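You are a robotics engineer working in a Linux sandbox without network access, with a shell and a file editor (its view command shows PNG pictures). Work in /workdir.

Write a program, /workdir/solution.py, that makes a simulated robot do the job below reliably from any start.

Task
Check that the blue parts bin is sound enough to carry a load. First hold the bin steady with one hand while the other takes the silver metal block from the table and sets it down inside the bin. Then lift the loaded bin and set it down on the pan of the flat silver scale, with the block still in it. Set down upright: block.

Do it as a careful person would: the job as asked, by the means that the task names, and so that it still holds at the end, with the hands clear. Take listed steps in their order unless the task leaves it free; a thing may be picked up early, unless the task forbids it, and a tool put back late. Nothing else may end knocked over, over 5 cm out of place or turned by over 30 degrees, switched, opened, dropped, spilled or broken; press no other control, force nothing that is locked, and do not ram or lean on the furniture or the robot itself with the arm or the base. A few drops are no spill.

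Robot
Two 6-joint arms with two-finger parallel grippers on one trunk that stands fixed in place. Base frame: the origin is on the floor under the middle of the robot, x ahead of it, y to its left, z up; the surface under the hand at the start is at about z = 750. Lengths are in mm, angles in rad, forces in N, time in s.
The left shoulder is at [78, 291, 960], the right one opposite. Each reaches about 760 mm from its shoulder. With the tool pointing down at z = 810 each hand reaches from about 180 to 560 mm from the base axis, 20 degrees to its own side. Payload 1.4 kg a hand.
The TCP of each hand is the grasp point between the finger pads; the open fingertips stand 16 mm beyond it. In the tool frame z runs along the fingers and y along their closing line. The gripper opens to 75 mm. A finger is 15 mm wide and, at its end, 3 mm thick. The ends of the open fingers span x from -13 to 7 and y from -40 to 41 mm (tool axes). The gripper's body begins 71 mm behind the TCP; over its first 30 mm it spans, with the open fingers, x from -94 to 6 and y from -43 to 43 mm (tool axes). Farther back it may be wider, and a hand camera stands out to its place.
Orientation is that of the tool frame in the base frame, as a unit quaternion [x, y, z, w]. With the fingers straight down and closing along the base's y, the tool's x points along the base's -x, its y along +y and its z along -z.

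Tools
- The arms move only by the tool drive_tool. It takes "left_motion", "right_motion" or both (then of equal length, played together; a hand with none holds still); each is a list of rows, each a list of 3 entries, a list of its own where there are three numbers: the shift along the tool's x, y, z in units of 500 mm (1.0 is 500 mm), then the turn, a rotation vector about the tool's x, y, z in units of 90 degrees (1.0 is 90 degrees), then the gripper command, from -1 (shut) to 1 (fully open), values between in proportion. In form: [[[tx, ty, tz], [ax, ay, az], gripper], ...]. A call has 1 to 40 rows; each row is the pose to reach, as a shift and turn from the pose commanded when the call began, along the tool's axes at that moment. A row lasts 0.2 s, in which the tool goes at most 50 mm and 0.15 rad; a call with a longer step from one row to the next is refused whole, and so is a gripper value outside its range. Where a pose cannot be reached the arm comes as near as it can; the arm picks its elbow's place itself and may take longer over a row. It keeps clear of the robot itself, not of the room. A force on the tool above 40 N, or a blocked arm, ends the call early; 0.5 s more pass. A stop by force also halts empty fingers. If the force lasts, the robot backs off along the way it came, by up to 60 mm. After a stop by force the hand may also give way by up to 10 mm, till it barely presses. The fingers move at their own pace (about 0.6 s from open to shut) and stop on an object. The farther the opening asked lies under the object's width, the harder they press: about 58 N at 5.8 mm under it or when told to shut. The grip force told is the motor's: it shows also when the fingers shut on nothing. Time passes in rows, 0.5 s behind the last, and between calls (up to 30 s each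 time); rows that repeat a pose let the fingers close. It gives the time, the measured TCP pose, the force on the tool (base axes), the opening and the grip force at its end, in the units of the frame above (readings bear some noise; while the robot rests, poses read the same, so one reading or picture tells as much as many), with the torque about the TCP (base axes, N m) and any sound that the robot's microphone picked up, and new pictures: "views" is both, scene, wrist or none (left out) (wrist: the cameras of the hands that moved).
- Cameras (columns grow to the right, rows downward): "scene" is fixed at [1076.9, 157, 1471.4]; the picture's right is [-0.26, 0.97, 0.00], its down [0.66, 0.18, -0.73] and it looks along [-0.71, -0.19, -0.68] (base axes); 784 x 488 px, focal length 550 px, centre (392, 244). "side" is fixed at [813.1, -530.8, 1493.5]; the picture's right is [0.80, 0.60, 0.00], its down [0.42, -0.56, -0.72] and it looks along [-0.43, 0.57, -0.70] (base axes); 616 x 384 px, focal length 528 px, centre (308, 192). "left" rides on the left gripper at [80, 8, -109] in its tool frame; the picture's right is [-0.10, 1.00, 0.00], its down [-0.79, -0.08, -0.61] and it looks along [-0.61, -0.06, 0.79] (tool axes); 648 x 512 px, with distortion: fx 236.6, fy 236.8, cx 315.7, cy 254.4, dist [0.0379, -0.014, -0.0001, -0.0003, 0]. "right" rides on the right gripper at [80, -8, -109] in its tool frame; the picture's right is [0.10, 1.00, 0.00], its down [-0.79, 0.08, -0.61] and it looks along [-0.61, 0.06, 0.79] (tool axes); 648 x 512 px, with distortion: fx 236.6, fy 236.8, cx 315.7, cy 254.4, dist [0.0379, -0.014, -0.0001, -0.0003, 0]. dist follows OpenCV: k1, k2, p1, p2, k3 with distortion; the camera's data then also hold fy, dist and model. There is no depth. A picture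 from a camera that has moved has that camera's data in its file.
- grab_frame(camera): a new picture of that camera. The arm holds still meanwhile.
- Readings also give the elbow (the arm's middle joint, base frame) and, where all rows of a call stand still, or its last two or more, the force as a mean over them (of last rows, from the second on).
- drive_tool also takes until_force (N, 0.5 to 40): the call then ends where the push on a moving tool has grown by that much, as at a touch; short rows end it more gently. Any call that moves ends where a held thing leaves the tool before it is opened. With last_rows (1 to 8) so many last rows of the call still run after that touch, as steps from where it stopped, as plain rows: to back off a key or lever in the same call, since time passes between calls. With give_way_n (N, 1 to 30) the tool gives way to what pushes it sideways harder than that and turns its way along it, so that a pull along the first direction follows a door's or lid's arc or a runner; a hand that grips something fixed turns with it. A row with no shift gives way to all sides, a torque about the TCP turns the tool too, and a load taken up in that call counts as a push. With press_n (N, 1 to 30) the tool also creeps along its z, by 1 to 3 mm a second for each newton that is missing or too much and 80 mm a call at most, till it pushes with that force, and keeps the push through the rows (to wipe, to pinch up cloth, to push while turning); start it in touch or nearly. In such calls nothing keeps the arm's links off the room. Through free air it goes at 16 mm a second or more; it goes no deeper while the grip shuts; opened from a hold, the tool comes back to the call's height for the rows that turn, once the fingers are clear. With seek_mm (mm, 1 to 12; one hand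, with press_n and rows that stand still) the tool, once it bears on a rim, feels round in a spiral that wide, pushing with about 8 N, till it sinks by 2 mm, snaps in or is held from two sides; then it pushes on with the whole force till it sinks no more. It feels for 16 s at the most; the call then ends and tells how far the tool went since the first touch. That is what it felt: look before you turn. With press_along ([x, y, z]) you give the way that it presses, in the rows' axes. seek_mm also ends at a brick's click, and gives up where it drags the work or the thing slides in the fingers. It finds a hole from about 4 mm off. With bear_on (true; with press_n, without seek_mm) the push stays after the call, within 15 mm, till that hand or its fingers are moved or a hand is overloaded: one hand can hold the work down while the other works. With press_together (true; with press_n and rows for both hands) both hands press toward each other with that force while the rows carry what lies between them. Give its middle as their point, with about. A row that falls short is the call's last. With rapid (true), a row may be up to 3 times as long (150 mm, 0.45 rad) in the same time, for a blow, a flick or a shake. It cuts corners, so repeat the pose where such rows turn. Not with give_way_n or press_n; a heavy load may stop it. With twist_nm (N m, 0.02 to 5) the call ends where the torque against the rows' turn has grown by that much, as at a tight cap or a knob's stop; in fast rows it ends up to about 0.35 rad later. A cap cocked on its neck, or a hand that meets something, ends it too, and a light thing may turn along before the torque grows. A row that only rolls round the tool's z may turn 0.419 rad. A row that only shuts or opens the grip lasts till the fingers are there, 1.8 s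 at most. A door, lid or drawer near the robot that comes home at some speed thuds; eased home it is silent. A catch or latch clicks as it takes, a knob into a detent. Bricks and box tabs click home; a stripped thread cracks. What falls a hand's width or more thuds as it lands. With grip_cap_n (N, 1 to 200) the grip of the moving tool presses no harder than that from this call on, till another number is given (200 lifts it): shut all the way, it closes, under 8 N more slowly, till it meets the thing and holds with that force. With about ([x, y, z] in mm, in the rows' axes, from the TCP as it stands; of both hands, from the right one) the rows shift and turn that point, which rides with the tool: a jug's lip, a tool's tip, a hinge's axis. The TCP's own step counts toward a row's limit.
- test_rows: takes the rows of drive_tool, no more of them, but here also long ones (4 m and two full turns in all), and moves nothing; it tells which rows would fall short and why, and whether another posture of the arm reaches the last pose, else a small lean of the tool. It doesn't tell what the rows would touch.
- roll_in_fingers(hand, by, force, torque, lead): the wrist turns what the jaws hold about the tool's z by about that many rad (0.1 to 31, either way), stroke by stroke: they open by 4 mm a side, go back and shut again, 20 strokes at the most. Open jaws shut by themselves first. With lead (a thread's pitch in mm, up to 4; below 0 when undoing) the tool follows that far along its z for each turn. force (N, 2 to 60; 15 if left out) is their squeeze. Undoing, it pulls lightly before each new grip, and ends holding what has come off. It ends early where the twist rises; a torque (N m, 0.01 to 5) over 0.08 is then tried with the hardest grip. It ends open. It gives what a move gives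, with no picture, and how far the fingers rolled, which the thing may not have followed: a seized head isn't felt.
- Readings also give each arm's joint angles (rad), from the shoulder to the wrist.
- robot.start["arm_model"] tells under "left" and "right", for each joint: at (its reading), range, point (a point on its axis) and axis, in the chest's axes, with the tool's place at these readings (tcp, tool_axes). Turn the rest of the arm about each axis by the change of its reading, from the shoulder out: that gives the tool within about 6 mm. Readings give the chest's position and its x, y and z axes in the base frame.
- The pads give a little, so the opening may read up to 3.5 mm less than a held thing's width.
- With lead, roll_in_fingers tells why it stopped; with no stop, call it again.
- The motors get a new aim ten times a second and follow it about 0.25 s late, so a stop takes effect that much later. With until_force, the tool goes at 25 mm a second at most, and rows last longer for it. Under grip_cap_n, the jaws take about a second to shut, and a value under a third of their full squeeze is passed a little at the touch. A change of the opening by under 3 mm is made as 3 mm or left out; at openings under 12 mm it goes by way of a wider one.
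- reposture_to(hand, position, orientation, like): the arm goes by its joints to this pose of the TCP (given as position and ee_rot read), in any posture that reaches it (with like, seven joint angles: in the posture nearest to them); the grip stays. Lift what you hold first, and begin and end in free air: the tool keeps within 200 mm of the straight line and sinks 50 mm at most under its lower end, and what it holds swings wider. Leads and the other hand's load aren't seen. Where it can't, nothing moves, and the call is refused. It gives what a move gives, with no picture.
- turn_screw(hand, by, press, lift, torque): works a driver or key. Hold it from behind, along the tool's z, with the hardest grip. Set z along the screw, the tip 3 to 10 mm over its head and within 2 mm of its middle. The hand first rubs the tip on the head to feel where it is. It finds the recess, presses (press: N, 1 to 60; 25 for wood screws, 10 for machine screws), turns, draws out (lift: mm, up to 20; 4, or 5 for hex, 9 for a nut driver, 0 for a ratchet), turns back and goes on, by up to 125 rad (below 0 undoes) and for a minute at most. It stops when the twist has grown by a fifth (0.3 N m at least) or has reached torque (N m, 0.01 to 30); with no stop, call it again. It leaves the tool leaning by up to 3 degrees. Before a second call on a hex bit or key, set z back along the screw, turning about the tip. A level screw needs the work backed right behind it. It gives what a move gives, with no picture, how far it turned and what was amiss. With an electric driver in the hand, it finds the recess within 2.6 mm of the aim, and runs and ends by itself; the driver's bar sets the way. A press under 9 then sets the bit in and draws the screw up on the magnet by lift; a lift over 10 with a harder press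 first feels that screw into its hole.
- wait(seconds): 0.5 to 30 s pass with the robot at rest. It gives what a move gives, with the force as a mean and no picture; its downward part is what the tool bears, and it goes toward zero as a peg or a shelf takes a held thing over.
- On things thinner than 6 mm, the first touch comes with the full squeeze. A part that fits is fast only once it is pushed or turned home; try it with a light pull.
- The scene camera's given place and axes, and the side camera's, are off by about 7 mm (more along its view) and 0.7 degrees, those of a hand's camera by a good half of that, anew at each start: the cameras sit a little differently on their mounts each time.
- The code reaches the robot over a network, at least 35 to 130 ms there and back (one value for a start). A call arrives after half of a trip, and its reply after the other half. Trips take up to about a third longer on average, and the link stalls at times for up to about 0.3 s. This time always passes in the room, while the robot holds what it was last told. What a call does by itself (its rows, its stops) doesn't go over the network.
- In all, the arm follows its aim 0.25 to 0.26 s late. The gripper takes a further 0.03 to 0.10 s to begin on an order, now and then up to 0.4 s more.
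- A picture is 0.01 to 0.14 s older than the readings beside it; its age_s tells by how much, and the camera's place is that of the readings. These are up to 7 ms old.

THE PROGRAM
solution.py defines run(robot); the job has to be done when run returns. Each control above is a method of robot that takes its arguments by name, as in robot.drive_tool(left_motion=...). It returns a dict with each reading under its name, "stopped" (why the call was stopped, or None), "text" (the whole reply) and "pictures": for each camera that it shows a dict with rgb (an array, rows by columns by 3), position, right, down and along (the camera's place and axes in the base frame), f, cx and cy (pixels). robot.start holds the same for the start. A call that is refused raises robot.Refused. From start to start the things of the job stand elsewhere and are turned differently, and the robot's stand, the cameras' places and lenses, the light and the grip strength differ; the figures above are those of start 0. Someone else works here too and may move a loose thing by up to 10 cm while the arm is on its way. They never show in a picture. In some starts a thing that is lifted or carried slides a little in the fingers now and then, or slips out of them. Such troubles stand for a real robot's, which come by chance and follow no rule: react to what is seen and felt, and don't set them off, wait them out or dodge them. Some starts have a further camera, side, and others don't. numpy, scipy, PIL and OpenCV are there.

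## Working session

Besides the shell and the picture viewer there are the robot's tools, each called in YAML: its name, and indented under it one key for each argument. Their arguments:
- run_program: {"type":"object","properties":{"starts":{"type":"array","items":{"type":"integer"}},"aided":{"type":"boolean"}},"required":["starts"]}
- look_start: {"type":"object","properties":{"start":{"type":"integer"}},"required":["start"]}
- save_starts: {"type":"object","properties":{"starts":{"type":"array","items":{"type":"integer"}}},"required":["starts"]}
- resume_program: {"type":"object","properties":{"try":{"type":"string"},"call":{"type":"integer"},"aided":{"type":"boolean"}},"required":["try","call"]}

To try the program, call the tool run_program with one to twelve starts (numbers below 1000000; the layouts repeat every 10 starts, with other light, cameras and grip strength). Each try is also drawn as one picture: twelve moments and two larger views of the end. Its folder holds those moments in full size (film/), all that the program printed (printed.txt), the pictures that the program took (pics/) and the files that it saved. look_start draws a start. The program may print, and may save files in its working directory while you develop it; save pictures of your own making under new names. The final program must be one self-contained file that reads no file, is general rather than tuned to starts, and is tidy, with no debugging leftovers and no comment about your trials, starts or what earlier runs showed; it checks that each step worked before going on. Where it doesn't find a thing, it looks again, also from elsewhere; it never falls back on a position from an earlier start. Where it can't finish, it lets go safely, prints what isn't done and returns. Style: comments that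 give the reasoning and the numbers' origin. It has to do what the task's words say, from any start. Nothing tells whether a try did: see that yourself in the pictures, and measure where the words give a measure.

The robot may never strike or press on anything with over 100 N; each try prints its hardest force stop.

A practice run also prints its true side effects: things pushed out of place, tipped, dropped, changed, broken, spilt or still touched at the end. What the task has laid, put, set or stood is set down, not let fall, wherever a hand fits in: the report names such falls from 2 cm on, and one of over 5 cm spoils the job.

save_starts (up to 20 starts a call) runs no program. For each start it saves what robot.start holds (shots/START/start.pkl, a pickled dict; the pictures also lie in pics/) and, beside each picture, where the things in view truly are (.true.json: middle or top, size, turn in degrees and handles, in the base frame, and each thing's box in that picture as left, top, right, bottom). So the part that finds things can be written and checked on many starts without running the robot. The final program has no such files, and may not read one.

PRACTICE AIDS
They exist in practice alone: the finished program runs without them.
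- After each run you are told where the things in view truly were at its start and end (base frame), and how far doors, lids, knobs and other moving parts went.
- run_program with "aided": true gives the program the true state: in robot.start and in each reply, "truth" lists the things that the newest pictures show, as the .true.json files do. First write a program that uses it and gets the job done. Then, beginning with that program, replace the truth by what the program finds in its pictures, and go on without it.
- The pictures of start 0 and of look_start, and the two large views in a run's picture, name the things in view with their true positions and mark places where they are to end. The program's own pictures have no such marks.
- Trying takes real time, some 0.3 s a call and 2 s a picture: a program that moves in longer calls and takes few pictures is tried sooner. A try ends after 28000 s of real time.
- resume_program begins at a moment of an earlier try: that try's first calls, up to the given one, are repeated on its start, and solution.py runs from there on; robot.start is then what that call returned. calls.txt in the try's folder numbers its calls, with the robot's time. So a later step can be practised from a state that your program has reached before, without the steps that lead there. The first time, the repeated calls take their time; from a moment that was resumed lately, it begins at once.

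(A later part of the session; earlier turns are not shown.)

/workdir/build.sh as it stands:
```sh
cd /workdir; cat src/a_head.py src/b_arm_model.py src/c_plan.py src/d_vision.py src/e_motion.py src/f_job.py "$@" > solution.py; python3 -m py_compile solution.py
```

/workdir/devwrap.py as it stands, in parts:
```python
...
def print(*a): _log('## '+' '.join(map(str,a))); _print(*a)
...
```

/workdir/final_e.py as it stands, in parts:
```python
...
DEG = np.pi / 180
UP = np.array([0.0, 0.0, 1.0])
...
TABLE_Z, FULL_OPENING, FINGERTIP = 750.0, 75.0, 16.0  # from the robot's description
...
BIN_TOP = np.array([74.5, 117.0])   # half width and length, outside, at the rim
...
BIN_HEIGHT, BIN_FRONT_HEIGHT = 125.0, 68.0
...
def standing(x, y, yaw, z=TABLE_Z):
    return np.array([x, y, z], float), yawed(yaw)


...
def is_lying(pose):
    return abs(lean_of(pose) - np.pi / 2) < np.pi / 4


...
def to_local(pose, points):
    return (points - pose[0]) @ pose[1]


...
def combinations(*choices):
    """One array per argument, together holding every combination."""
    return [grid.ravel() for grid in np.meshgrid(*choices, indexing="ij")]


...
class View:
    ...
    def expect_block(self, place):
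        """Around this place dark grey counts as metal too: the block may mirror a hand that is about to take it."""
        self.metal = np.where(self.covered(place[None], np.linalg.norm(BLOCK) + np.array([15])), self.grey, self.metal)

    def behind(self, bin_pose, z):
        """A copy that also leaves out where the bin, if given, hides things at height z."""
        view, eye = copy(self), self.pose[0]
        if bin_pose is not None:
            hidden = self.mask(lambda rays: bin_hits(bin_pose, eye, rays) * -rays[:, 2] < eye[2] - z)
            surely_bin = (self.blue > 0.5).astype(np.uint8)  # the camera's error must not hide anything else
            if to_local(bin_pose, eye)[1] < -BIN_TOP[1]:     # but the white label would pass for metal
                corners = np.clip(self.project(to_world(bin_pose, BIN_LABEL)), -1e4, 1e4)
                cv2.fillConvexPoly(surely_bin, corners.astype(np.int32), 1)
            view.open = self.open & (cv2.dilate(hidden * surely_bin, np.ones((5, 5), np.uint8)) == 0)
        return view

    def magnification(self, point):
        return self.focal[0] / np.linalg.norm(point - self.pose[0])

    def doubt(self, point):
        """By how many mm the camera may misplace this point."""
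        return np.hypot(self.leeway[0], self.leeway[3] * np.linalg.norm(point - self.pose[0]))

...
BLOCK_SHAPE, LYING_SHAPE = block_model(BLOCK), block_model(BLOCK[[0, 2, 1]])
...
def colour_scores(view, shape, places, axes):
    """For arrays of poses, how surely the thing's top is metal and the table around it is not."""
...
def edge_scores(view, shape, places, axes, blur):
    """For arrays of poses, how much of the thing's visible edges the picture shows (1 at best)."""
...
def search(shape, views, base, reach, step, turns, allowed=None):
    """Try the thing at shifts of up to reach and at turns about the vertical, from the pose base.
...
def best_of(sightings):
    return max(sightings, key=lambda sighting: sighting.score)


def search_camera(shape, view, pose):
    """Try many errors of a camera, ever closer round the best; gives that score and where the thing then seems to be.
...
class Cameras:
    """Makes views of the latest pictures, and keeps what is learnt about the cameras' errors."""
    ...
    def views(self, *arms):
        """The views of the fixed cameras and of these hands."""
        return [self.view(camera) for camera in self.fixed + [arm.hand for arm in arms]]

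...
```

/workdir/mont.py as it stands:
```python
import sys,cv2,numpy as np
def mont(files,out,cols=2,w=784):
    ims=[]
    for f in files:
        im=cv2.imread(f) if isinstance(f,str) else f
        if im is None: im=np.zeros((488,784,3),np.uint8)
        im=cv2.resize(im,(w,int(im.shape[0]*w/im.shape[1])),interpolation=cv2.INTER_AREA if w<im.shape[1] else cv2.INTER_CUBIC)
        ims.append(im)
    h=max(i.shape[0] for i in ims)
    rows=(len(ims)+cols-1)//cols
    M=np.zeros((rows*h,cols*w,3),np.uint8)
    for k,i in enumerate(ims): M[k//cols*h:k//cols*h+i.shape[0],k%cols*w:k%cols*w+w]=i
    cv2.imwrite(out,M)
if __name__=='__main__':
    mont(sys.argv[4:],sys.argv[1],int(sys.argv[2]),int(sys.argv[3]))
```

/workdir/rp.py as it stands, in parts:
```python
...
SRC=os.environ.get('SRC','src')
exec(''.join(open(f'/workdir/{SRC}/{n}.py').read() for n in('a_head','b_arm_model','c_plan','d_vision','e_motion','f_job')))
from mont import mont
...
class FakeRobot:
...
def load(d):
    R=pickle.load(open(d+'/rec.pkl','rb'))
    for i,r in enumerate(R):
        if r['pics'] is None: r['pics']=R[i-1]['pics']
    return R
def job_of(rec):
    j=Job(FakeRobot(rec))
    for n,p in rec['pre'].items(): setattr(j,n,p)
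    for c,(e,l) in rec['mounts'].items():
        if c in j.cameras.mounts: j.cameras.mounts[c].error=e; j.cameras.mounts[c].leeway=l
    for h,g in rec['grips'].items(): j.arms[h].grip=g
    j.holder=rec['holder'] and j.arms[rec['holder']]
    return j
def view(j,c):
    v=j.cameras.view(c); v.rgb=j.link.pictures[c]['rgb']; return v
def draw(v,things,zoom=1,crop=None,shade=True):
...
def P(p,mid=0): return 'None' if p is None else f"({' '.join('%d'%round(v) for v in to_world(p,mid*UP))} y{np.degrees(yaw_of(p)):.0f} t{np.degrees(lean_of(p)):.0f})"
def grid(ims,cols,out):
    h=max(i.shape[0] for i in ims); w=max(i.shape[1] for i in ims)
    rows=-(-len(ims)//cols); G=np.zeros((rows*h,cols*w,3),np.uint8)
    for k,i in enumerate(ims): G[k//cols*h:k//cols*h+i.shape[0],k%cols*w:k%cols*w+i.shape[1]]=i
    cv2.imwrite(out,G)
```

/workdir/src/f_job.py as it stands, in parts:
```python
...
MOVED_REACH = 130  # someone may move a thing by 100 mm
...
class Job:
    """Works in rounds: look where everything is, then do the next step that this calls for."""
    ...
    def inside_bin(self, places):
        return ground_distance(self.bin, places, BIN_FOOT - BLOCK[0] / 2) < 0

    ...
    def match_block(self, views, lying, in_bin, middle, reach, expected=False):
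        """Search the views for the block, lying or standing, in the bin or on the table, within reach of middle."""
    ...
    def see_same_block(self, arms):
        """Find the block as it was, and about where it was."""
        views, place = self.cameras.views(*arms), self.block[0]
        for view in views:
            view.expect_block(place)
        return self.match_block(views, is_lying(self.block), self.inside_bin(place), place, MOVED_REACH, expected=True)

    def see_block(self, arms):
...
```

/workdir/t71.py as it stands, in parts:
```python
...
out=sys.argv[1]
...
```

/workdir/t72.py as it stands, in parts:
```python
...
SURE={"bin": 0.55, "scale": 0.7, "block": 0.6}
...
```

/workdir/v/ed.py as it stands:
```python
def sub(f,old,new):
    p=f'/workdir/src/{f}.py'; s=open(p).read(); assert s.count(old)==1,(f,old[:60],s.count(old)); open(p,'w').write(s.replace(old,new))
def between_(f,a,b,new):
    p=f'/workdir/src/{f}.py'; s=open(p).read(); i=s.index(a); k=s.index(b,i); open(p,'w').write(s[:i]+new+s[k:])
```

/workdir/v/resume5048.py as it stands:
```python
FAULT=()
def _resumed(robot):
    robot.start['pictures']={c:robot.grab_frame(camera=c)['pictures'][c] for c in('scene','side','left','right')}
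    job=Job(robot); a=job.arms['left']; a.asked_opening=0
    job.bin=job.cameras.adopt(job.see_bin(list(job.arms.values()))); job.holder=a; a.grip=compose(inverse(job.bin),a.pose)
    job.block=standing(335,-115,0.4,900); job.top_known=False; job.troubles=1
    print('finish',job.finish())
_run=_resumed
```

```bash
cd /workdir && cat src/e_motion.py
```

```text
# ---------------------------------------------------------------- arms and cameras

ROW_TIME, MAX_ROWS = 0.2, 40  # from the description of drive_tool, as are the units below
SHIFT_UNIT, TURN_UNIT = 500.0, np.pi / 2
FREE, CAREFUL, GENTLE = 200.0, 110.0, 55.0  # top speeds in mm/s
RADIAN = 330.0                              # a turn of 1 rad counts as this many mm
HANGING_LAG, MOST_LAG = 45.0, 125.0         # with the bin off the ground the tool hangs 50 to 95 mm from its aim
# How far off a camera may be, from the robot's description; each match of it with the others narrows that.
HAND_LEEWAY, FIXED_LEEWAY, LEAST_LEEWAY = spread(9, 3 * DEG), spread(6, 0.6 * DEG), spread(1.5, 0.15 * DEG)


def way_length(a, b):
    distance, angle = gap(a, b)
    return max(distance, RADIAN * angle)


class Link:
    """The robot, with its latest readings and the pictures taken since."""

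    def __init__(self, robot):
        self.robot = robot
        self.reply = robot.start
        self.pictures = dict(robot.start["pictures"])

    def drive(self, hand, rows, **options):
        try:
            self.reply = self.robot.drive_tool(**{hand + "_motion": rows}, views="none", **options)
        except self.robot.Refused as refusal:
            raise Trouble(f"the {hand} arm refused a move: {refusal}")
        self.pictures = {}

    def reposture(self, hand, pose):
        """Command a pose outright, in the arm's present posture. Tells whether the robot agreed."""
        quaternion = Rotation.from_matrix(pose[1]).as_quat().tolist()
        try:
            self.reply = self.robot.reposture_to(hand=hand, position=pose[0].tolist(), orientation=quaternion,
                                                 like=self.reply[hand + "_joint angles"])
        except self.robot.Refused:
            return False
        self.pictures = {}
        return True

    def picture(self, camera):
        if camera not in self.pictures:
            self.pictures[camera] = self.robot.grab_frame(camera=camera)["pictures"][camera]
        return self.pictures[camera]


class Arm:
    """One arm. Three poses matter: the commanded one (aim), the one read, and the true one.

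    The joints are soft, so a load pulls the read pose centimetres off the aim. The true
    pose is a few degrees and mm off the read one; the hand's camera tells by how much.
    """

    def __init__(self, link, hand):
        self.link, self.hand = link, hand
        self.aim = self.read
        self.error, self.leeway = np.zeros(6), HAND_LEEWAY
        self.asked_opening = FULL_OPENING
        self.grip = None     # the tool's pose in the frame of what it grips
        self.refuge = None   # where to put that thing in case of trouble, as long as it is off the ground

    @property
    def read(self):
        reply = self.link.reply
        return np.array(reply[self.hand + "_position"]), Rotation.from_quat(reply[self.hand + "_ee_rot"]).as_matrix()

    @property
    def pose(self):
        return corrected(self.read, self.error, self.read[0])

    @property
    def held_pose(self):
        return compose(self.pose, inverse(self.grip))

    @property
    def opening(self):
        return self.link.reply[self.hand + "_opening"]

    @property
    def has_lost_it(self):
        return self.grip is not None and self.opening < 1  # empty fingers read 0, on the bin's wall about 3

    def held_turned(self, angle):
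        """The held thing's pose, had it turned between the pads by this angle."""
        return compose((self.pose[0], self.pose[1] @ turn([0, angle, 0])), inverse(self.grip))

    def balls(self):
        return balls_at(self.hand, self.pose, self.opening)

    def set_aim(self, aim):
        """Command this aim outright. Rows count from the robot's own aim, which is not told and may be astray."""
        self.aim = aim
        self.link.reposture(self.hand, aim)

    def arrive(self, way):
        """Note where a move of the aim through these poses ended, and raise what went wrong. Tells if it was whole."""
        stopped = self.link.reply["stopped"]
        short = re.search(r"out of reach.*?row (\d+)", self.link.reply["text"])  # this ends a call as well
        if stopped:
            self.set_aim(self.read)
        elif short:  # the row before that one could be reached, and bears the load
            self.set_aim([self.aim, *way][int(short[1]) - 1])
        else:
            self.aim = way[-1]
        if self.has_lost_it:
            raise Trouble(f"it slipped out of the {self.hand} hand")
        if stopped:
            raise Trouble(f"the {self.hand} arm stopped: {stopped}")
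        return not short

    def drive(self, aim, speed, rest=1, **options):
        """Take the aim along a straight line, easing in and out, and rest there for some rows."""
        length = way_length(self.aim, aim)
        # The hand's error changes with posture: after 400 mm it is as good as unknown.
        self.leeway = np.minimum(self.leeway + HAND_LEEWAY * length / 400, HAND_LEEWAY)
        count = int(np.pi / 2 * length / (speed * ROW_TIME)) + 1
        shares = np.r_[(1 - np.cos(np.pi * np.arange(1, count + 1) / count)) / 2, np.ones(rest)]
        way, fingers = list(zip(*between(self.aim, aim, shares))), 2 * self.asked_opening / FULL_OPENING - 1
        for first in range(0, len(way), MAX_ROWS):
            part = way[first:first + MAX_ROWS]
            steps = [compose(inverse(self.aim), pose) for pose in part]
            rows = [[(shift / SHIFT_UNIT).tolist(), (turn_vector(axes) / TURN_UNIT).tolist(), fingers]
                    for shift, axes in steps]
            self.link.drive(self.hand, rows, **options)
            if not self.arrive(part):
                break
        if way_length(self.aim, aim) > 45:  # a smaller miss is left to the checks of the step in hand
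            raise Trouble(f"the {self.hand} hand can't reach so far")

    @property
    def lag(self):
        return gap(self.aim, self.read)[0]

    def aim_for(self, goal, lead):
        """The aim that takes the tool to a true pose; with lead, it stays as far ahead of the tool as it is now."""
        place, axes = goal[0] - self.error[:3], turn(-self.error[3:]) @ goal[1]
        return (place + self.aim[0] - self.read[0], self.aim[1] @ self.read[1].T @ axes) if lead else (place, axes)

    def move(self, goal, speed, lead=False):
        """Go to a true pose."""
        if lead and self.lag > MOST_LAG:
            self.set_aim(self.read)
            raise Trouble(f"something holds the {self.hand} hand back")
        aim = self.aim_for(goal, lead)
        # drive_tool may take the sag under the bin for a blocked arm, and then lets it drop by that much.
        # So short steps of a hanging load go by the joints, with the check above in place of that one.
        if lead and self.lag > HANGING_LAG and way_length(self.aim, aim) < 60 and self.link.reposture(self.hand, aim):
            self.arrive([aim])
        else:
            self.drive(aim, speed)

    def settle(self, goal, within, tries=3):
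        """Lead the aim by what is still missing, till the tool is within (mm, rad) of a true pose."""
        for _ in range(tries):
            if not differ(self.pose, goal, *within):
                return
            self.move(goal, GENTLE, lead=True)

    def wipe(self, stroke, force):
        """Press straight down with this force, keep it up through a level stroke, and come off again."""
        goal, press = self.read[0] + stroke, {"press_n": force, "press_along": (-UP @ self.aim[1]).tolist()}
        self.drive(self.aim, GENTLE, **press)
        for _ in range(2):  # against the friction the tool trails its aim by about 35 mm
            self.drive(shifted(self.aim, (goal - self.read[0]) * [1, 1, 0]), GENTLE, **press)
        self.set_aim(shifted(self.read, 20 * UP))

    def set_opening(self, opening):
        self.asked_opening = opening
        self.drive(self.aim, GENTLE, rest=4)  # the fingers take up to 0.4 s to begin and 0.6 s to shut


# Points on the robot's own grey plastic: the top of the trunk's plate, and a gripper's back (tool frame).
PLATE_TOP = np.transpose(combinations(np.arange(-60, 150, 10), np.arange(-400, 401, 10), [852]))
GRIPPER_BACK = np.transpose(combinations([6], np.arange(-30, 31, 3), np.arange(-100, -74, 3)))


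class Cameras:
    """Makes views of the latest pictures, and keeps what is learnt about the cameras' errors."""

    def __init__(self, link, arms):
        self.link, self.arms = link, arms
        self.fixed = [camera for camera in link.pictures if camera not in arms]
        self.mounts = {camera: SimpleNamespace(error=np.zeros(6), leeway=FIXED_LEEWAY) for camera in self.fixed} | arms
        self.casts = {}
        for camera in self.mounts:
            self.casts[camera] = self.colour_cast(camera)

    def colour_cast(self, camera):
        """The warmth that this camera gives to plain grey. It may be as large as that which tells wood from metal."""
        view = self.view(camera)
        if camera in self.arms:
            pixels = view.project(to_world(self.arms[camera].read, GRIPPER_BACK))
        else:
            pixels = view.project(PLATE_TOP)
            pixels = pixels[view.shows(pixels)]
        warmth = sample(view.warmth, pixels)
        warmth = warmth[np.abs(warmth) < 0.3]  # the bin may stand in front
        return np.median(warmth) if len(warmth) > 50 else 0.0

    def view(self, camera):
        mount = self.mounts[camera]
        pivot = mount.read[0] if camera in self.arms else None
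        view = View(camera, self.link.picture(camera), mount.error, mount.leeway, pivot, self.casts.get(camera, 0.0))
        for arm in self.arms.values():
            centres, radii = arm.balls()
            view.hide(centres, radii + (7 if arm is mount else 15))  # a hand's own place in its picture is better known
        return view

    def views(self, *arms):
        """The views of the fixed cameras and of these hands."""
        return [self.view(camera) for camera in self.fixed + [arm.hand for arm in arms]]

    def forget(self, fixed_too):
        """Learn the errors anew; a false match may have spoilt them."""
        for camera, mount in self.mounts.items():
            if camera in self.arms or fixed_too:
                mount.error, mount.leeway = np.zeros(6), HAND_LEEWAY if camera in self.arms else FIXED_LEEWAY

    def adopt(self, sighting):
        for view in sighting.views:
            mount = self.mounts[view.camera]
            mount.error, mount.leeway = view.error, np.maximum(mount.leeway / 2, LEAST_LEEWAY)
        return sighting.pose
```

```bash
cd /workdir && export OMP_NUM_THREADS=1 OPENBLAS_NUM_THREADS=1 && cat > t77.py <<'E'
from rp import *
R=load('runs/051_start5048')
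print([ (i,r['name'],r['n']) for i,r in enumerate(R)][:14])
ims=[]
for r in [r for r in R if r['name']=='see_same_block'][:3]:
    j=job_of(r); j.top_known=True
    print('casts',j.cameras.casts)
    arm=j.arms['right']
    f=j.see_same_block([arm]); print(r['n'],f.score,P(f.pose),[v.camera for v in f.views], P(j.block))
    for c in('scene','side','right'):
        v=view(j,c); v.expect_block(j.block[0])
        m=j.match_block([v],True,False,j.block[0],MOVED_REACH,True); print('  ',c,round(m.score,2),P(m.pose))
        v2=v.behind(j.bin,TABLE_Z+36); v2.rgb=v.rgb
        th=[(BLOCK_SHAPE,j.block)]+([(BLOCK_SHAPE,m.pose)] if m.score else [])
        ims.append(cv2.resize(draw(v2,th,4,(j.block[0],60 if c!='right' else 110),shade=False),(400,400)))
grid(ims,3,'v/o.png')
E
python3 t77.py
```

```text
[(0, 'see_bin', 4), (1, 'see_bin', 4), (2, 'see_footing', 4), (3, 'see_scale', 4), (4, 'see_block', 4), (5, 'see_same_block', 16), (6, 'see_bin', 22), (7, 'see_footing', 22), (8, 'see_scale', 22), (9, 'see_block', 22), (10, 'see_same_block', 37), (11, 'see_bin', 43), (12, 'see_footing', 43), (13, 'see_scale', 43)]Traceback (most recent call last):
  File "/workdir/t77.py", line 6, in <module>
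    j=job_of(r); j.top_known=True
  File "/workdir/rp.py", line 18, in job_of
    j=Job(FakeRobot(rec))
  File "<string>", line 1373, in __init__
  File "<string>", line 1314, in __init__
  File "<string>", line 1318, in colour_cast
  File "<string>", line 1331, in view
  File "<string>", line 1171, in picture
  File "/workdir/rp.py", line 11, in grab_frame
    def grab_frame(s,camera): raise KeyError(camera)
                              ^^^^^^^^^^^^^^^^^^^^^^
KeyError: 'left'
```

```bash
cd /workdir && export OMP_NUM_THREADS=1 OPENBLAS_NUM_THREADS=1 && cat >> rp.py <<'E'
def casts_of(R):
    return Job(FakeRobot(R[0])).cameras.casts
def job_c(rec,casts):
    keep=Cameras.colour_cast; Cameras.colour_cast=lambda self,c: casts.get(c,0.0)
    try: return job_of(rec)
    finally: Cameras.colour_cast=keep
E
sed -i 's/j=job_of(r); j.top_known=True/j=job_c(r,casts_of(R)); j.top_known=True/' t77.py && python3 t77.py
```

```text
[(0, 'see_bin', 4), (1, 'see_bin', 4), (2, 'see_footing', 4), (3, 'see_scale', 4), (4, 'see_block', 4), (5, 'see_same_block', 16), (6, 'see_bin', 22), (7, 'see_footing', 22), (8, 'see_scale', 22), (9, 'see_block', 22), (10, 'see_same_block', 37), (11, 'see_bin', 43), (12, 'see_footing', 43), (13, 'see_scale', 43)]
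casts {'scene': np.float32(-0.07829394), 'side': np.float32(-0.053255234), 'left': np.float32(-0.015279202), 'right': np.float32(-0.04023127)}
16 0.4501541634374774 (341 -89 768 y-74 t90) ['scene'] (380 -96 768 y38 t90)
   scene 0.45 (341 -89 768 y-74 t90)
   side 0.0 None
   right 0.69 (376 -90 768 y43 t90)
casts {'scene': np.float32(-0.07829394), 'side': np.float32(-0.053255234), 'left': np.float32(-0.015279202), 'right': np.float32(-0.04023127)}
37 0.4529673387962513 (344 -91 768 y-66 t90) ['scene'] (376 -90 768 y-14 t90)
   scene 0.45 (344 -91 768 y-66 t90)
   side 0.0 None
   right 0.46 (364 -95 768 y54 t90)
casts {'scene': np.float32(-0.07829394), 'side': np.float32(-0.053255234), 'left': np.float32(-0.015279202), 'right': np.float32(-0.04023127)}
58 0.4577591107283117 (347 -96 768 y113 t90) ['scene'] (377 -90 768 y-9 t90)
   scene 0.46 (347 -96 768 y113 t90)
   side 0.0 None
   right 0.68 (374 -92 768 y136 t90)
```

View /workdir/v/o.png

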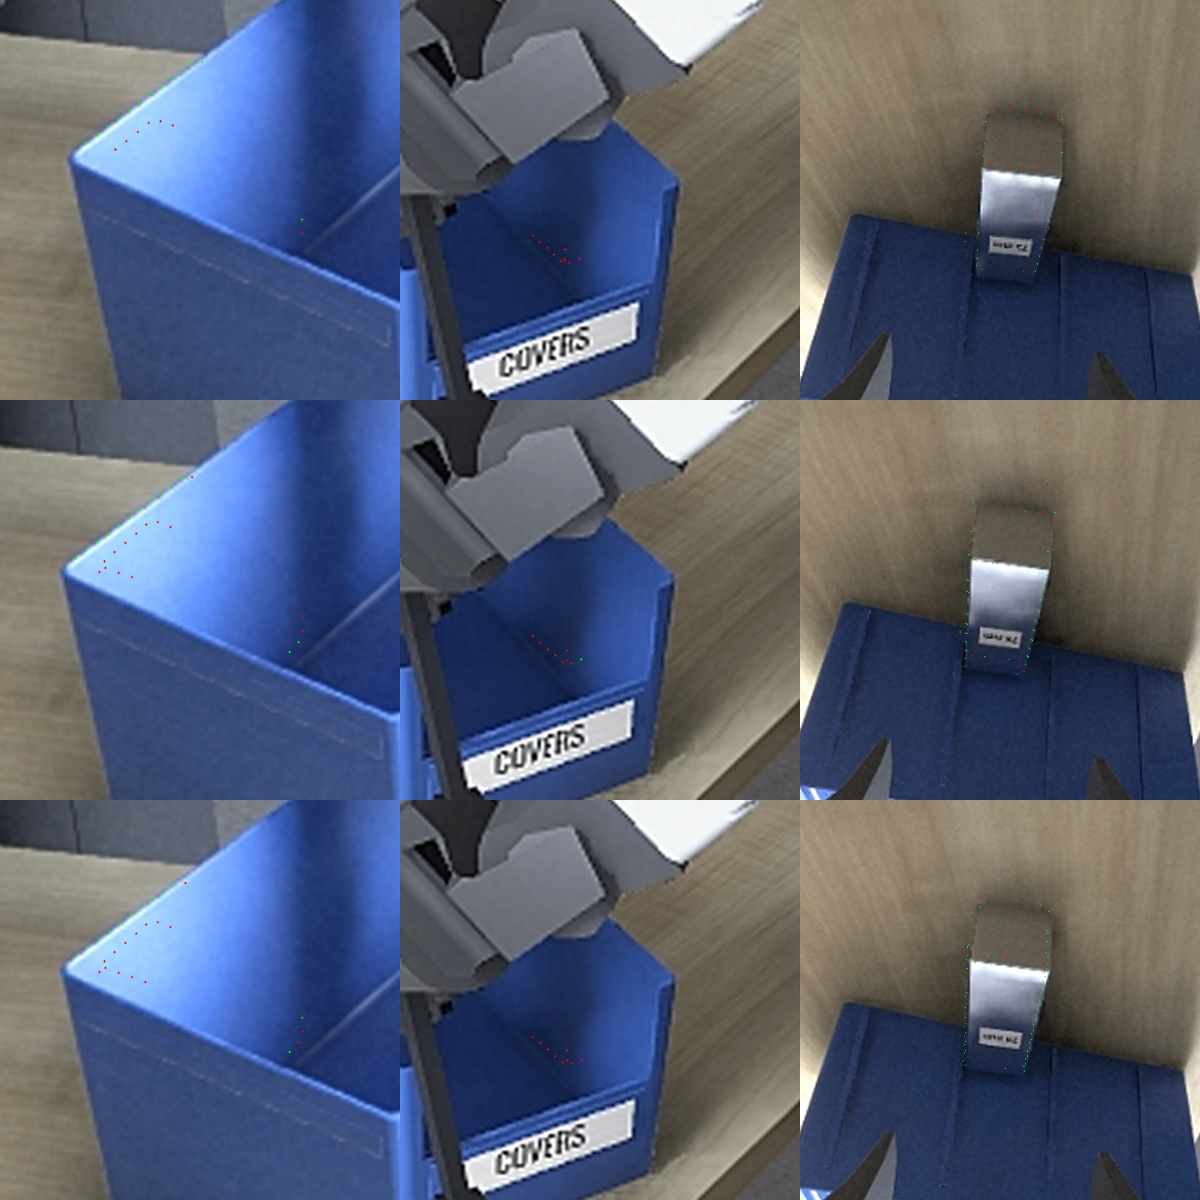

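```bash
cd /workdir/v && cp -r ../src ../src_v11 && cat > e22.py <<'E'
from ed import *
sub('d_vision','''            surely_bin = (self.blue > 0.5).astype(np.uint8)  # the camera's error must not hide anything else
            if to_local(bin_pose, eye)[1] < -BIN_TOP[1]:     # but the white label would pass for metal
''','''            # The camera's error must not hide anything else, so near the outline only blue is left out.
            # But a glare on a wall would pass for metal, and so would the white label.
            deep = cv2.distanceTransform(hidden.astype(np.uint8), cv2.DIST_L2, 3)
            leeway = (2 * self.doubt(bin_pose[0]) + 5) * self.magnification(bin_pose[0] + BIN_HEIGHT * UP)
            surely_bin = ((self.blue > 0.5) | (deep > leeway)).astype(np.uint8)
            if to_local(bin_pose, eye)[1] < -BIN_TOP[1]:
''')
sub('f_job','''        return self.match_block(views, is_lying(self.block), self.inside_bin(place), place, MOVED_REACH, expected=True)
''','''        state = is_lying(self.block), self.inside_bin(place), place, MOVED_REACH
        found = self.match_block(views, *state, expected=True)
        if found.score < SURE["block"]:  # a chance match of a fixed camera may have outweighed a hand's faint one
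            found = best_of([found, self.match_block(views[len(self.cameras.fixed):], *state, expected=True)])
        return found
''')
E
python3 e22.py && cd .. && export OMP_NUM_THREADS=1 OPENBLAS_NUM_THREADS=1 && python3 t77.py; cat t70.py t72.py t71.py t73.py; nproc
```

```text
[(0, 'see_bin', 4), (1, 'see_bin', 4), (2, 'see_footing', 4), (3, 'see_scale', 4), (4, 'see_block', 4), (5, 'see_same_block', 16), (6, 'see_bin', 22), (7, 'see_footing', 22), (8, 'see_scale', 22), (9, 'see_block', 22), (10, 'see_same_block', 37), (11, 'see_bin', 43), (12, 'see_footing', 43), (13, 'see_scale', 43)]
casts {'scene': np.float32(-0.07829394), 'side': np.float32(-0.053255234), 'left': np.float32(-0.015279202), 'right': np.float32(-0.04023127)}
16 0.6867780845567826 (376 -90 768 y43 t90) ['right'] (380 -96 768 y38 t90)
   scene 0.0 None
   side 0.0 None
   right 0.69 (376 -90 768 y43 t90)
casts {'scene': np.float32(-0.07829394), 'side': np.float32(-0.053255234), 'left': np.float32(-0.015279202), 'right': np.float32(-0.04023127)}
37 0.4563797062209746 (364 -95 768 y54 t90) ['right'] (376 -90 768 y-14 t90)
   scene 0.0 None
   side 0.0 None
   right 0.46 (364 -95 768 y54 t90)
casts {'scene': np.float32(-0.07829394), 'side': np.float32(-0.053255234), 'left': np.float32(-0.015279202), 'right': np.float32(-0.04023127)}
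58 0.6801381201038972 (374 -92 768 y136 t90) ['right'] (377 -90 768 y-9 t90)
   scene 0.42 (347 -96 768 y113 t90)
   side 0.0 None
   right 0.68 (374 -92 768 y136 t90)
# start survey on many starts; usage: SRC=.. t70.py out lo hi [hide]
from rp2 import *
import re
out,lo,hi=sys.argv[1],int(sys.argv[2]),int(sys.argv[3]); hide=sys.argv[4:]
S={}
for d in sorted(glob.glob('runs/*_start*'))+glob.glob('shots/*'):
    s=int(re.search(r'(\d+)$',d).group(1))
    if all(os.path.exists(f'{d}/pics/000_{c}.png') for c in('left','right','scene')) and (s not in S or d.startswith('shots')): S[s]=d
def truth(s):
    T={}
    for k in range(s%10,40,10):
        for f in glob.glob(f'shots/{k}/pics/*.true.json'):
            for t in json.load(open(f))['things']: T.setdefault(t['name'],t)
    return T
def err(p,t,per,off=np.zeros(3)):
    if p is None: return (np.nan,np.nan)
    c=np.array(t.get('centre',t.get('top')))
    return np.linalg.norm((to_world(p,off)-c)[:2]),abs((np.degrees(yaw_of(p))-t['yaw']+per/2)%per-per/2)
R={}
for s,d in sorted(S.items()):
    if not lo<=s<=hi: continue
    g={c:f'{d}/pics/000_{c}.json' for c in('scene','side','left','right') if c not in hide and os.path.exists(f'{d}/pics/000_{c}.json')}
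    j=job_at(g); T=truth(s); r={'cast':dict(getattr(j.cameras,'casts',{}))}
    for name,see,tn,per,off in(('bin',j.see_bin,'blue parts bin',360,0*UP),('scale',j.see_scale,'parts scale pan',360,PAN),('block',j.see_block,'short test block',90,0*UP)):
        f=see(j.free_arms); r[name]=(f.score,*err(f.pose,T[tn],per,off),''.join(v.camera[:2] for v in f.views))
        if f.score>=SURE[name]: j.note(name,j.cameras.adopt(f))
        else:
            t=T[tn]; c=t.get('centre',t.get('top')); p=standing(*c[:2],np.radians(t['yaw'])); setattr(j,name,(p[0]-p[1]@(off*[1,1,0]),p[1]))
    R[s]=r; pickle.dump(R,open(out,'wb'))
import pickle,sys,numpy as np
L=lambda ns:{k:v for n in ns.split(',') for k,v in pickle.load(open(f'/workdir/v/{n}.pkl','rb')).items()}
SURE={"bin": 0.55, "scale": 0.7, "block": 0.6}
for ns in sys.argv[1:]:
    R=L(ns); print(ns,len(R))
    for n in SURE:
        A=np.array([r[n][:3] for r in R.values()],float); print(' ',n,'score',np.round(np.percentile(A[:,0],[0,3,10,50]),2),'views',round(np.mean([len(r[n][3])/2 for r in R.values()]),2),'err',np.round(np.nanpercentile(A[:,1],[50,90,100]),1),
          'unsure',[(s,round(float(r[n][0]),2)) for s,r in R.items() if r[n][0]<SURE[n]],'wrong',[(s,round(float(r[n][0]),2),round(r[n][1]),round(r[n][2]),r[n][3]) for s,r in R.items() if r[n][0]>=SURE[n] and (r[n][1]>25 or r[n][2]>10)])
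    C=[(s,c,round(float(v),2)) for s,r in R.items() for c,v in r['cast'].items() if abs(v)>0.11 or v==0]; print('  casts',C)
# hand-only close looks at bin and block in the unaided tries; usage: SRC=.. t71.py out
from rp2 import *
import re
out=sys.argv[1]
def truth(s):
    T={}
    for k in range(s%10,40,10):
        for f in glob.glob(f'shots/{k}/pics/*.true.json'):
            for t in json.load(open(f))['things']: T.setdefault(t['name'],t)
    return T
R={}
for d in sorted(glob.glob('runs/*_start1??')):
    s=int(d[-3:])
    if s<110 or not os.path.exists(d+'/pics/000_left.png') or os.path.exists(d+'/log.txt'): continue
    G=groups(d); T=truth(s); C=getattr(job_at(G[0][1]).cameras,'casts',{})
    B=standing(*T['blue parts bin']['centre'][:2],np.radians(T['blue parts bin']['yaw']))
    K=standing(*T['short test block']['centre'][:2],np.radians(T['short test block']['yaw']),787.5)
    P_=standing(*T['parts scale pan']['top'][:2],np.radians(T['parts scale pan']['yaw'])); P_=(P_[0]-P_[1]@(PAN*[1,1,0]),P_[1])
    hands=[(n,g,[h for h in OTHER if h in g]) for n,g in G[1:]]; hands=[x for x in hands if len(x[2])==1][:5]
    for i,(n,g,(h,)) in enumerate(hands):
        if i==2: continue
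        j=job_at(g,{h:WALL_OPENING if i<2 else BLOCK_OPENING},C); j.bin,j.block,j.scale=B,K,P_; j.cameras.fixed=[]
        f=j.see_bin([j.arms[h]]) if i<2 else j.see_block([j.arms[h]],as_it_was=True)
        R[s,n,h,'bin' if i<2 else 'block']=(f.score,np.nan if f.pose is None else gap(f.pose,B if i<2 else K)[0],C.get(h,0))
    pickle.dump(R,open(out,'wb'))
import pickle,sys,numpy as np
O,N=(pickle.load(open(f'/workdir/v/{n}.pkl','rb')) for n in sys.argv[1:3])
for k in('bin','block'):
    for nm,R in(('old',O),('new',N)):
        A=np.array([v[:2] for key,v in R.items() if key[3]==k]); print(k,nm,len(A),np.round(np.percentile(A[:,0],[0,3,10,50]),2),'missed',[key[:3] for key,v in R.items() if key[3]==k and v[0]==0])
print([(k,round(O[k][0],2),round(N[k][0],2),round(float(N[k][2]),2)) for k in N if abs(N[k][0]-O[k][0])>0.1])
1
```

```bash
cd /workdir && sed -i 's/j.see_block(\[j.arms\[h\]\],as_it_was=True)/j.see_same_block([j.arms[h]])/' t71.py && sh build.sh devwrap.py v/resume5048.py && awk 'length>120' src/*.py; ls v/*.pkl
```

```text
v/S.pkl
v/cast.pkl
v/chain_block_bin_topple_inside.pkl
v/hnew.pkl
v/hold.pkl
v/new.pkl
v/new2.pkl
v/new3.pkl
v/old.pkl
v/t15.pkl
v/t54.pkl
```

resume_program:
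  try: "050_start5048"
  call: 222
  aided: true

```text
start 5048: the program ran to its end; ended at 574 s after 175 calls; force stops 0; side effects: short block tipped; picture: runs/052_start5048/film.png
truly, at the start (base frame, mm): blue parts bin middle [445.0, -28.0, 812.0], turned -158.0 degrees; short test block middle [316.0, -151.0, 787.0], turned -83.0 degrees; parts scale pan top [713.0, 107.0, 768.0], turned -135.0 degrees; usb stick middle [352.0, -375.0, 754.0], turned -65.0 degrees; parts scale tare button middle [600.0, 142.0, 769.0], slid to -0.0 (shut 0.0, open 2.0); speed dial middle [523.0, -385.0, 804.0], turned to 70.0 degrees (shut 0.0, open 70.0); probe button middle [552.0, -354.0, 798.0], slid to -0.0 (shut 0.0, open 3.0); down button middle [573.0, -329.0, 798.0], slid to -0.0 (shut 0.0, open 3.0); power switch middle [608.0, -300.0, 798.0], turned to 20.0 degrees (shut 0.0, open 20.0); cycle button middle [575.0, -373.0, 798.0], slid to -0.0 (shut 0.0, open 3.0); up button middle [595.0, -347.0, 798.0], slid to -0.0 (shut 0.0, open 3.0); emergency stop middle [569.0, -423.0, 815.0], slid to 0.0 (shut 0.0, open 7.0); jog box middle [593.0, -366.0, 773.0], turned -129.0 degrees; parts scale middle [700.0, 120.0, 759.0], turned -135.0 degrees
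truly, at the end (base frame, mm): blue parts bin middle [475.0, -33.0, 812.0], turned -157.0 degrees; short test block middle [379.0, -96.0, 768.0], turned -61.0 degrees; parts scale pan top [713.0, 107.0, 768.0], turned -135.0 degrees; usb stick middle [352.0, -375.0, 754.0], turned -65.0 degrees; speed dial middle [523.0, -385.0, 804.0], turned to 70.0 degrees (shut 0.0, open 70.0); probe button middle [552.0, -354.0, 798.0], slid to -0.0 (shut 0.0, open 3.0); down button middle [573.0, -329.0, 798.0], slid to -0.0 (shut 0.0, open 3.0); emergency stop middle [569.0, -423.0, 815.0], slid to 0.0 (shut 0.0, open 7.0); cycle button middle [575.0, -373.0, 798.0], slid to -0.0 (shut 0.0, open 3.0); up button middle [595.0, -347.0, 798.0], slid to -0.0 (shut 0.0, open 3.0); power switch middle [608.0, -300.0, 798.0], turned to 20.0 degrees (shut 0.0, open 20.0); jog box middle [593.0, -366.0, 773.0], turned -129.0 degrees; parts scale tare button middle [600.0, 142.0, 769.0], slid to -0.0 (shut 0.0, open 2.0)
truly, parts that move: parts scale tare button slides from 0 (shut) to 2 (open) mm: -0 at the start, -0 to -0 on the way, -0 at the end; speed dial turns from 0 (shut) to 70 (open) degrees: 70 at the start, 70 to 70 on the way, 70 at the end; probe button slides from 0 (shut) to 3 (open) mm: -0 at the start, -0 to -0 on the way, -0 at the end; down button slides from 0 (shut) to 3 (open) mm: -0 at the start, -0 to -0 on the way, -0 at the end; power switch turns from 0 (shut) to 20 (open) degrees: 20 at the start, 20 to 20 on the way, 20 at the end; cycle button slides from 0 (shut) to 3 (open) mm: -0 at the start, -0 to -0 on the way, -0 at the end; up button slides from 0 (shut) to 3 (open) mm: -0 at the start, -0 to -0 on the way, -0 at the end; emergency stop slides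 from 0 (shut) to 7 (open) mm: 0 at the start, 0 to 0 on the way, 0 at the end
Trouble: the block is out of sight.
Trouble: the block is not where it was.
Trouble: the block is out of sight.
Trouble: the block is out of sight.
Trouble: the block is out of sight.
Trouble: the block is out of sight.
Trouble: the block is out of sight.
finish False
```

```bash
cd /workdir && grep -v "see_bin\|see_footing\|see_scale" runs/052*/log.txt | cut -c1-170
```

```text
4 308s see_block 0.68 (359 -105 788 y26 t0) [379 -96 768 y-61 t90] ri[0,0,-3,-2,0,1]
8 332s look_at True right [ 359.3 -104.6  787.5] [ 0.4 -0.6  0.7]
11 341s make_out_block 1.29 (379 -96 768 y36 t90) [379 -96 768 y-61 t90] ri[4,0,-1,-1,3,0] ri[-3,1,0,-1,0,0]
11 341s find_top known True (379 -96 768 y36 t90) [379 -96 768 y-61 t90]
14 341s wipe_block False (379 -96 768 y36 t90) [379 -96 768 y-61 t90]
18 345s see_same_block 0.50 (376 -91 768 y104 t90) [379 -96 768 y-61 t90] ri[-3,1,-4,-1,1,0]
22 348s see_same_block 0.00 None [379 -96 768 y-61 t90] 
## Trouble: the block is out of sight.
28 354s see_block 0.00 None [379 -96 768 y-61 t90] 
28 354s make_out_block 0.00 None [379 -96 768 y-61 t90] 
29 363s look_at True right [375.6 -90.7 787.5] [0. 0. 1.]
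32 363s see_block 0.82 (379 -90 768 y-17 t90) [379 -96 768 y-61 t90] ri[0,1,-6,-1,0,2]
33 370s look_at True right [379.1 -89.6 768. ] [-0.4 -0.6  0.7]
37 380s look_at True right [379.1 -89.6 768. ] [0.4 0.6 0.7]
40 387s make_out_block 1.43 (378 -89 768 y2 t90) [379 -96 768 y-61 t90] ri[-1,1,-5,-1,0,2] ri[0,2,-6,-1,0,2]
43 387s wipe_block False (378 -89 768 y2 t90) [379 -96 768 y-61 t90]
47 391s see_same_block 0.42 (343 -89 768 y-66 t90) [379 -96 768 y-61 t90] sc
## Trouble: the block is not where it was.
53 396s see_block 0.00 None [379 -96 768 y-61 t90] 
53 396s make_out_block 0.00 None [379 -96 768 y-61 t90] 
54 405s look_at True right [342.6 -89.3 787.5] [0. 0. 1.]
57 405s see_block 0.76 (375 -88 768 y-26 t90) [379 -96 768 y-61 t90] ri[-1,2,-4,0,1,1]
58 411s look_at True right [375.5 -88.3 768. ] [-0.2 -0.7  0.7]
62 421s look_at True right [375.5 -88.3 768. ] [0.2 0.7 0.7]
65 428s make_out_block 1.30 (377 -88 768 y-25 t90) [379 -96 768 y-61 t90] ri[0,1,-4,0,1,1] ri[-2,2,-6,-1,0,2]
65 428s find_top known True (377 -88 768 y-25 t90) [379 -96 768 y-61 t90]
68 428s wipe_block False (377 -88 768 y-25 t90) [379 -96 768 y-61 t90]
72 432s see_same_block 0.00 None [379 -96 768 y-61 t90] 
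## Trouble: the block is out of sight.
78 437s see_block 0.00 None [379 -96 768 y-61 t90] 
78 437s make_out_block 0.00 None [379 -96 768 y-61 t90] 
79 447s look_at True right [376.7 -88.3 787.5] [0. 0. 1.]
82 447s see_block 0.79 (379 -89 768 y7 t90) [379 -96 768 y-61 t90] ri[-1,2,-7,-1,0,2]
83 454s look_at True right [378.8 -88.9 768. ] [-0.5 -0.5  0.7]
86 458s make_out_block 1.10 (377 -91 768 y135 t90) [379 -96 768 y-61 t90] ri[-2,0,-7,-1,0,2] ri[-1,4,-1,-1,-1,2]
89 458s wipe_block False (377 -91 768 y135 t90) [379 -96 768 y-61 t90]
93 462s see_same_block 0.45 (368 -94 768 y101 t90) [379 -96 768 y-61 t90] ri[-1,4,-4,-1,-1,2]
97 464s see_same_block 0.00 None [379 -96 768 y-61 t90] 
## Trouble: the block is out of sight.
103 471s see_block 0.00 None [379 -96 768 y-61 t90] 
103 471s make_out_block 0.00 None [379 -96 768 y-61 t90] 
104 480s look_at True right [367.6 -93.8 787.5] [0. 0. 1.]
107 480s see_block 0.78 (378 -89 768 y-2 t90) [379 -96 768 y-61 t90] ri[-1,2,-7,-1,0,2]
108 488s look_at True right [378.3 -88.6 768. ] [-0.1 -0.7  0.7]
111 490s make_out_block 1.11 (379 -93 768 y52 t90) [379 -96 768 y-61 t90] ri[0,-1,-7,-1,0,1] ri[-2,5,-1,-1,1,2]
114 490s wipe_block False (379 -93 768 y52 t90) [379 -96 768 y-61 t90]
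118 494s see_same_block 0.00 None [379 -96 768 y-61 t90] 
## Trouble: the block is out of sight.
124 499s see_block 0.00 None [379 -96 768 y-61 t90] 
124 499s make_out_block 0.00 None [379 -96 768 y-61 t90] 
125 508s look_at True right [379.2 -92.6 787.5] [0. 0. 1.]
128 508s see_block 0.81 (379 -90 768 y0 t90) [379 -96 768 y-61 t90] ri[-1,1,-6,-1,0,2]
129 515s look_at True right [378.5 -90.2 768. ] [-0.5 -0.5  0.7]
132 519s make_out_block 1.11 (376 -92 768 y19 t90) [379 -96 768 y-61 t90] ri[-3,0,-6,-1,0,1] ri[1,3,-3,-1,-1,2]
135 519s wipe_block False (376 -92 768 y19 t90) [379 -96 768 y-61 t90]
139 523s see_same_block 0.62 (379 -87 768 y149 t90) [379 -96 768 y-61 t90] ri[0,3,-7,-1,0,2]
143 525s see_same_block 0.00 None [379 -96 768 y-61 t90] 
## Trouble: the block is out of sight.
149 531s see_block 0.00 None [379 -96 768 y-61 t90] 
149 531s make_out_block 0.00 None [379 -96 768 y-61 t90] 
150 541s look_at True right [379.3 -86.6 787.5] [0. 0. 1.]
153 541s see_block 0.80 (378 -90 768 y-12 t90) [379 -96 768 y-61 t90] ri[-1,1,-6,-1,0,2]
154 549s look_at True right [378.2 -89.9 768. ] [-0.6 -0.3  0.7]
157 552s make_out_block 1.12 (376 -92 768 y31 t90) [379 -96 768 y-61 t90] ri[-3,0,-5,-1,0,1] ri[1,4,-3,-1,-1,2]
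160 552s wipe_block False (376 -92 768 y31 t90) [379 -96 768 y-61 t90]
164 556s see_same_block 0.44 (379 -86 768 y-148 t90) [379 -96 768 y-61 t90] ri[0,4,-6,-1,-1,2]
168 559s see_same_block 0.00 None [379 -96 768 y-61 t90] 
## Trouble: the block is out of sight.
## finish False
```

```bash
cd /workdir && export OMP_NUM_THREADS=1 OPENBLAS_NUM_THREADS=1 && cat > t78.py <<'E'
from rp import *
R=load(sys.argv[1]); C=casts_of(R)
ims=[]
for r in [r for r in R if r['name']=='see_same_block'][:int(sys.argv[2])]:
    j=job_c(r,C); j.top_known=True; h=r['args'][0][0]
    arm=j.arms[h]
    v=view(j,h); v.expect_block(j.block[0]); ly=is_lying(j.block)
    m=j.match_block([v],ly,False,j.block[0],MOVED_REACH,True)
    v2=v.behind(j.bin,TABLE_Z+36); v2.rgb=v.rgb
    last=j.block; long_way=last[1][:,2 if ly else 1]; sh=LYING_SHAPE if ly else BLOCK_SHAPE
    base=standing(*last[0][:2],np.arctan2(-long_way[0],long_way[1]),last[0][2])
    (s,own),=search(sh,[v2],base,42,6,np.arange(18 if ly else 9)*10*DEG)
    e=edge_scores(v2,sh,own[0][None],own[1][None],np.clip(3*v2.magnification(base[0]),1.3,6))[0]
    dx,dy=combinations(np.arange(-18,19,3),np.arange(-18,19,3)); pl=base[0]+np.c_[dx,dy,0*dx]; ax=np.repeat(base[1][None],len(pl),0)
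    E=edge_scores(v2,sh,pl,ax,np.clip(3*v2.magnification(base[0]),1.3,6)); Cc=colour_scores(v2,sh,pl,ax); k=E.argmax()
    print(r['n'],round(m.score,2),P(m.pose),'search',round(s,2),'edge',round(e,2),'| best edge',round(E[k],2),dx[k],dy[k],'colour there',round(Cc[k],2),'camera search',round(search_camera(sh,v2,base)[0],2))
    ims.append(cv2.resize(draw(v2,[(BLOCK_SHAPE,j.block)],3,(j.block[0],110),shade=False),(330,330)))
    v2.rgb=np.uint8(np.dstack([v2.metal*255,v2.open*120,v2.other*120]))
    ims.append(cv2.resize(draw(v2,[],3,(j.block[0],110),shade=False),(330,330)))
grid(ims,4,'v/o.png')
E
python3 t78.py runs/052_start5048 8
```

```text
18 0.5 (376 -91 768 y104 t90) search 0.5 edge 0.53 | best edge 0.61 -3 6 colour there 0.31 camera search 0.66
22 0.0 None search 0.0 edge -0.04 | best edge 0.55 -3 0 colour there 0.0 camera search 0.76
47 0.0 None search 0.0 edge -0.06 | best edge 0.59 -3 0 colour there 0.19 camera search 0.67
72 0.0 None search 0.0 edge -0.09 | best edge 0.57 -6 0 colour there 0.0 camera search 0.65
93 0.45 (368 -94 768 y101 t90) search 0.45 edge 0.45 | best edge 0.59 6 6 colour there 0.31 camera search 0.66
97 0.0 None search 0.0 edge -0.04 | best edge 0.57 9 6 colour there 0.0 camera search 0.71
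118 0.0 None search 0.0 edge -0.07 | best edge 0.57 -3 9 colour there 0.56 camera search 0.67
139 0.62 (379 -87 768 y149 t90) search 0.4 edge 0.4 | best edge 0.6 3 6 colour there 1.0 camera search 0.61
```

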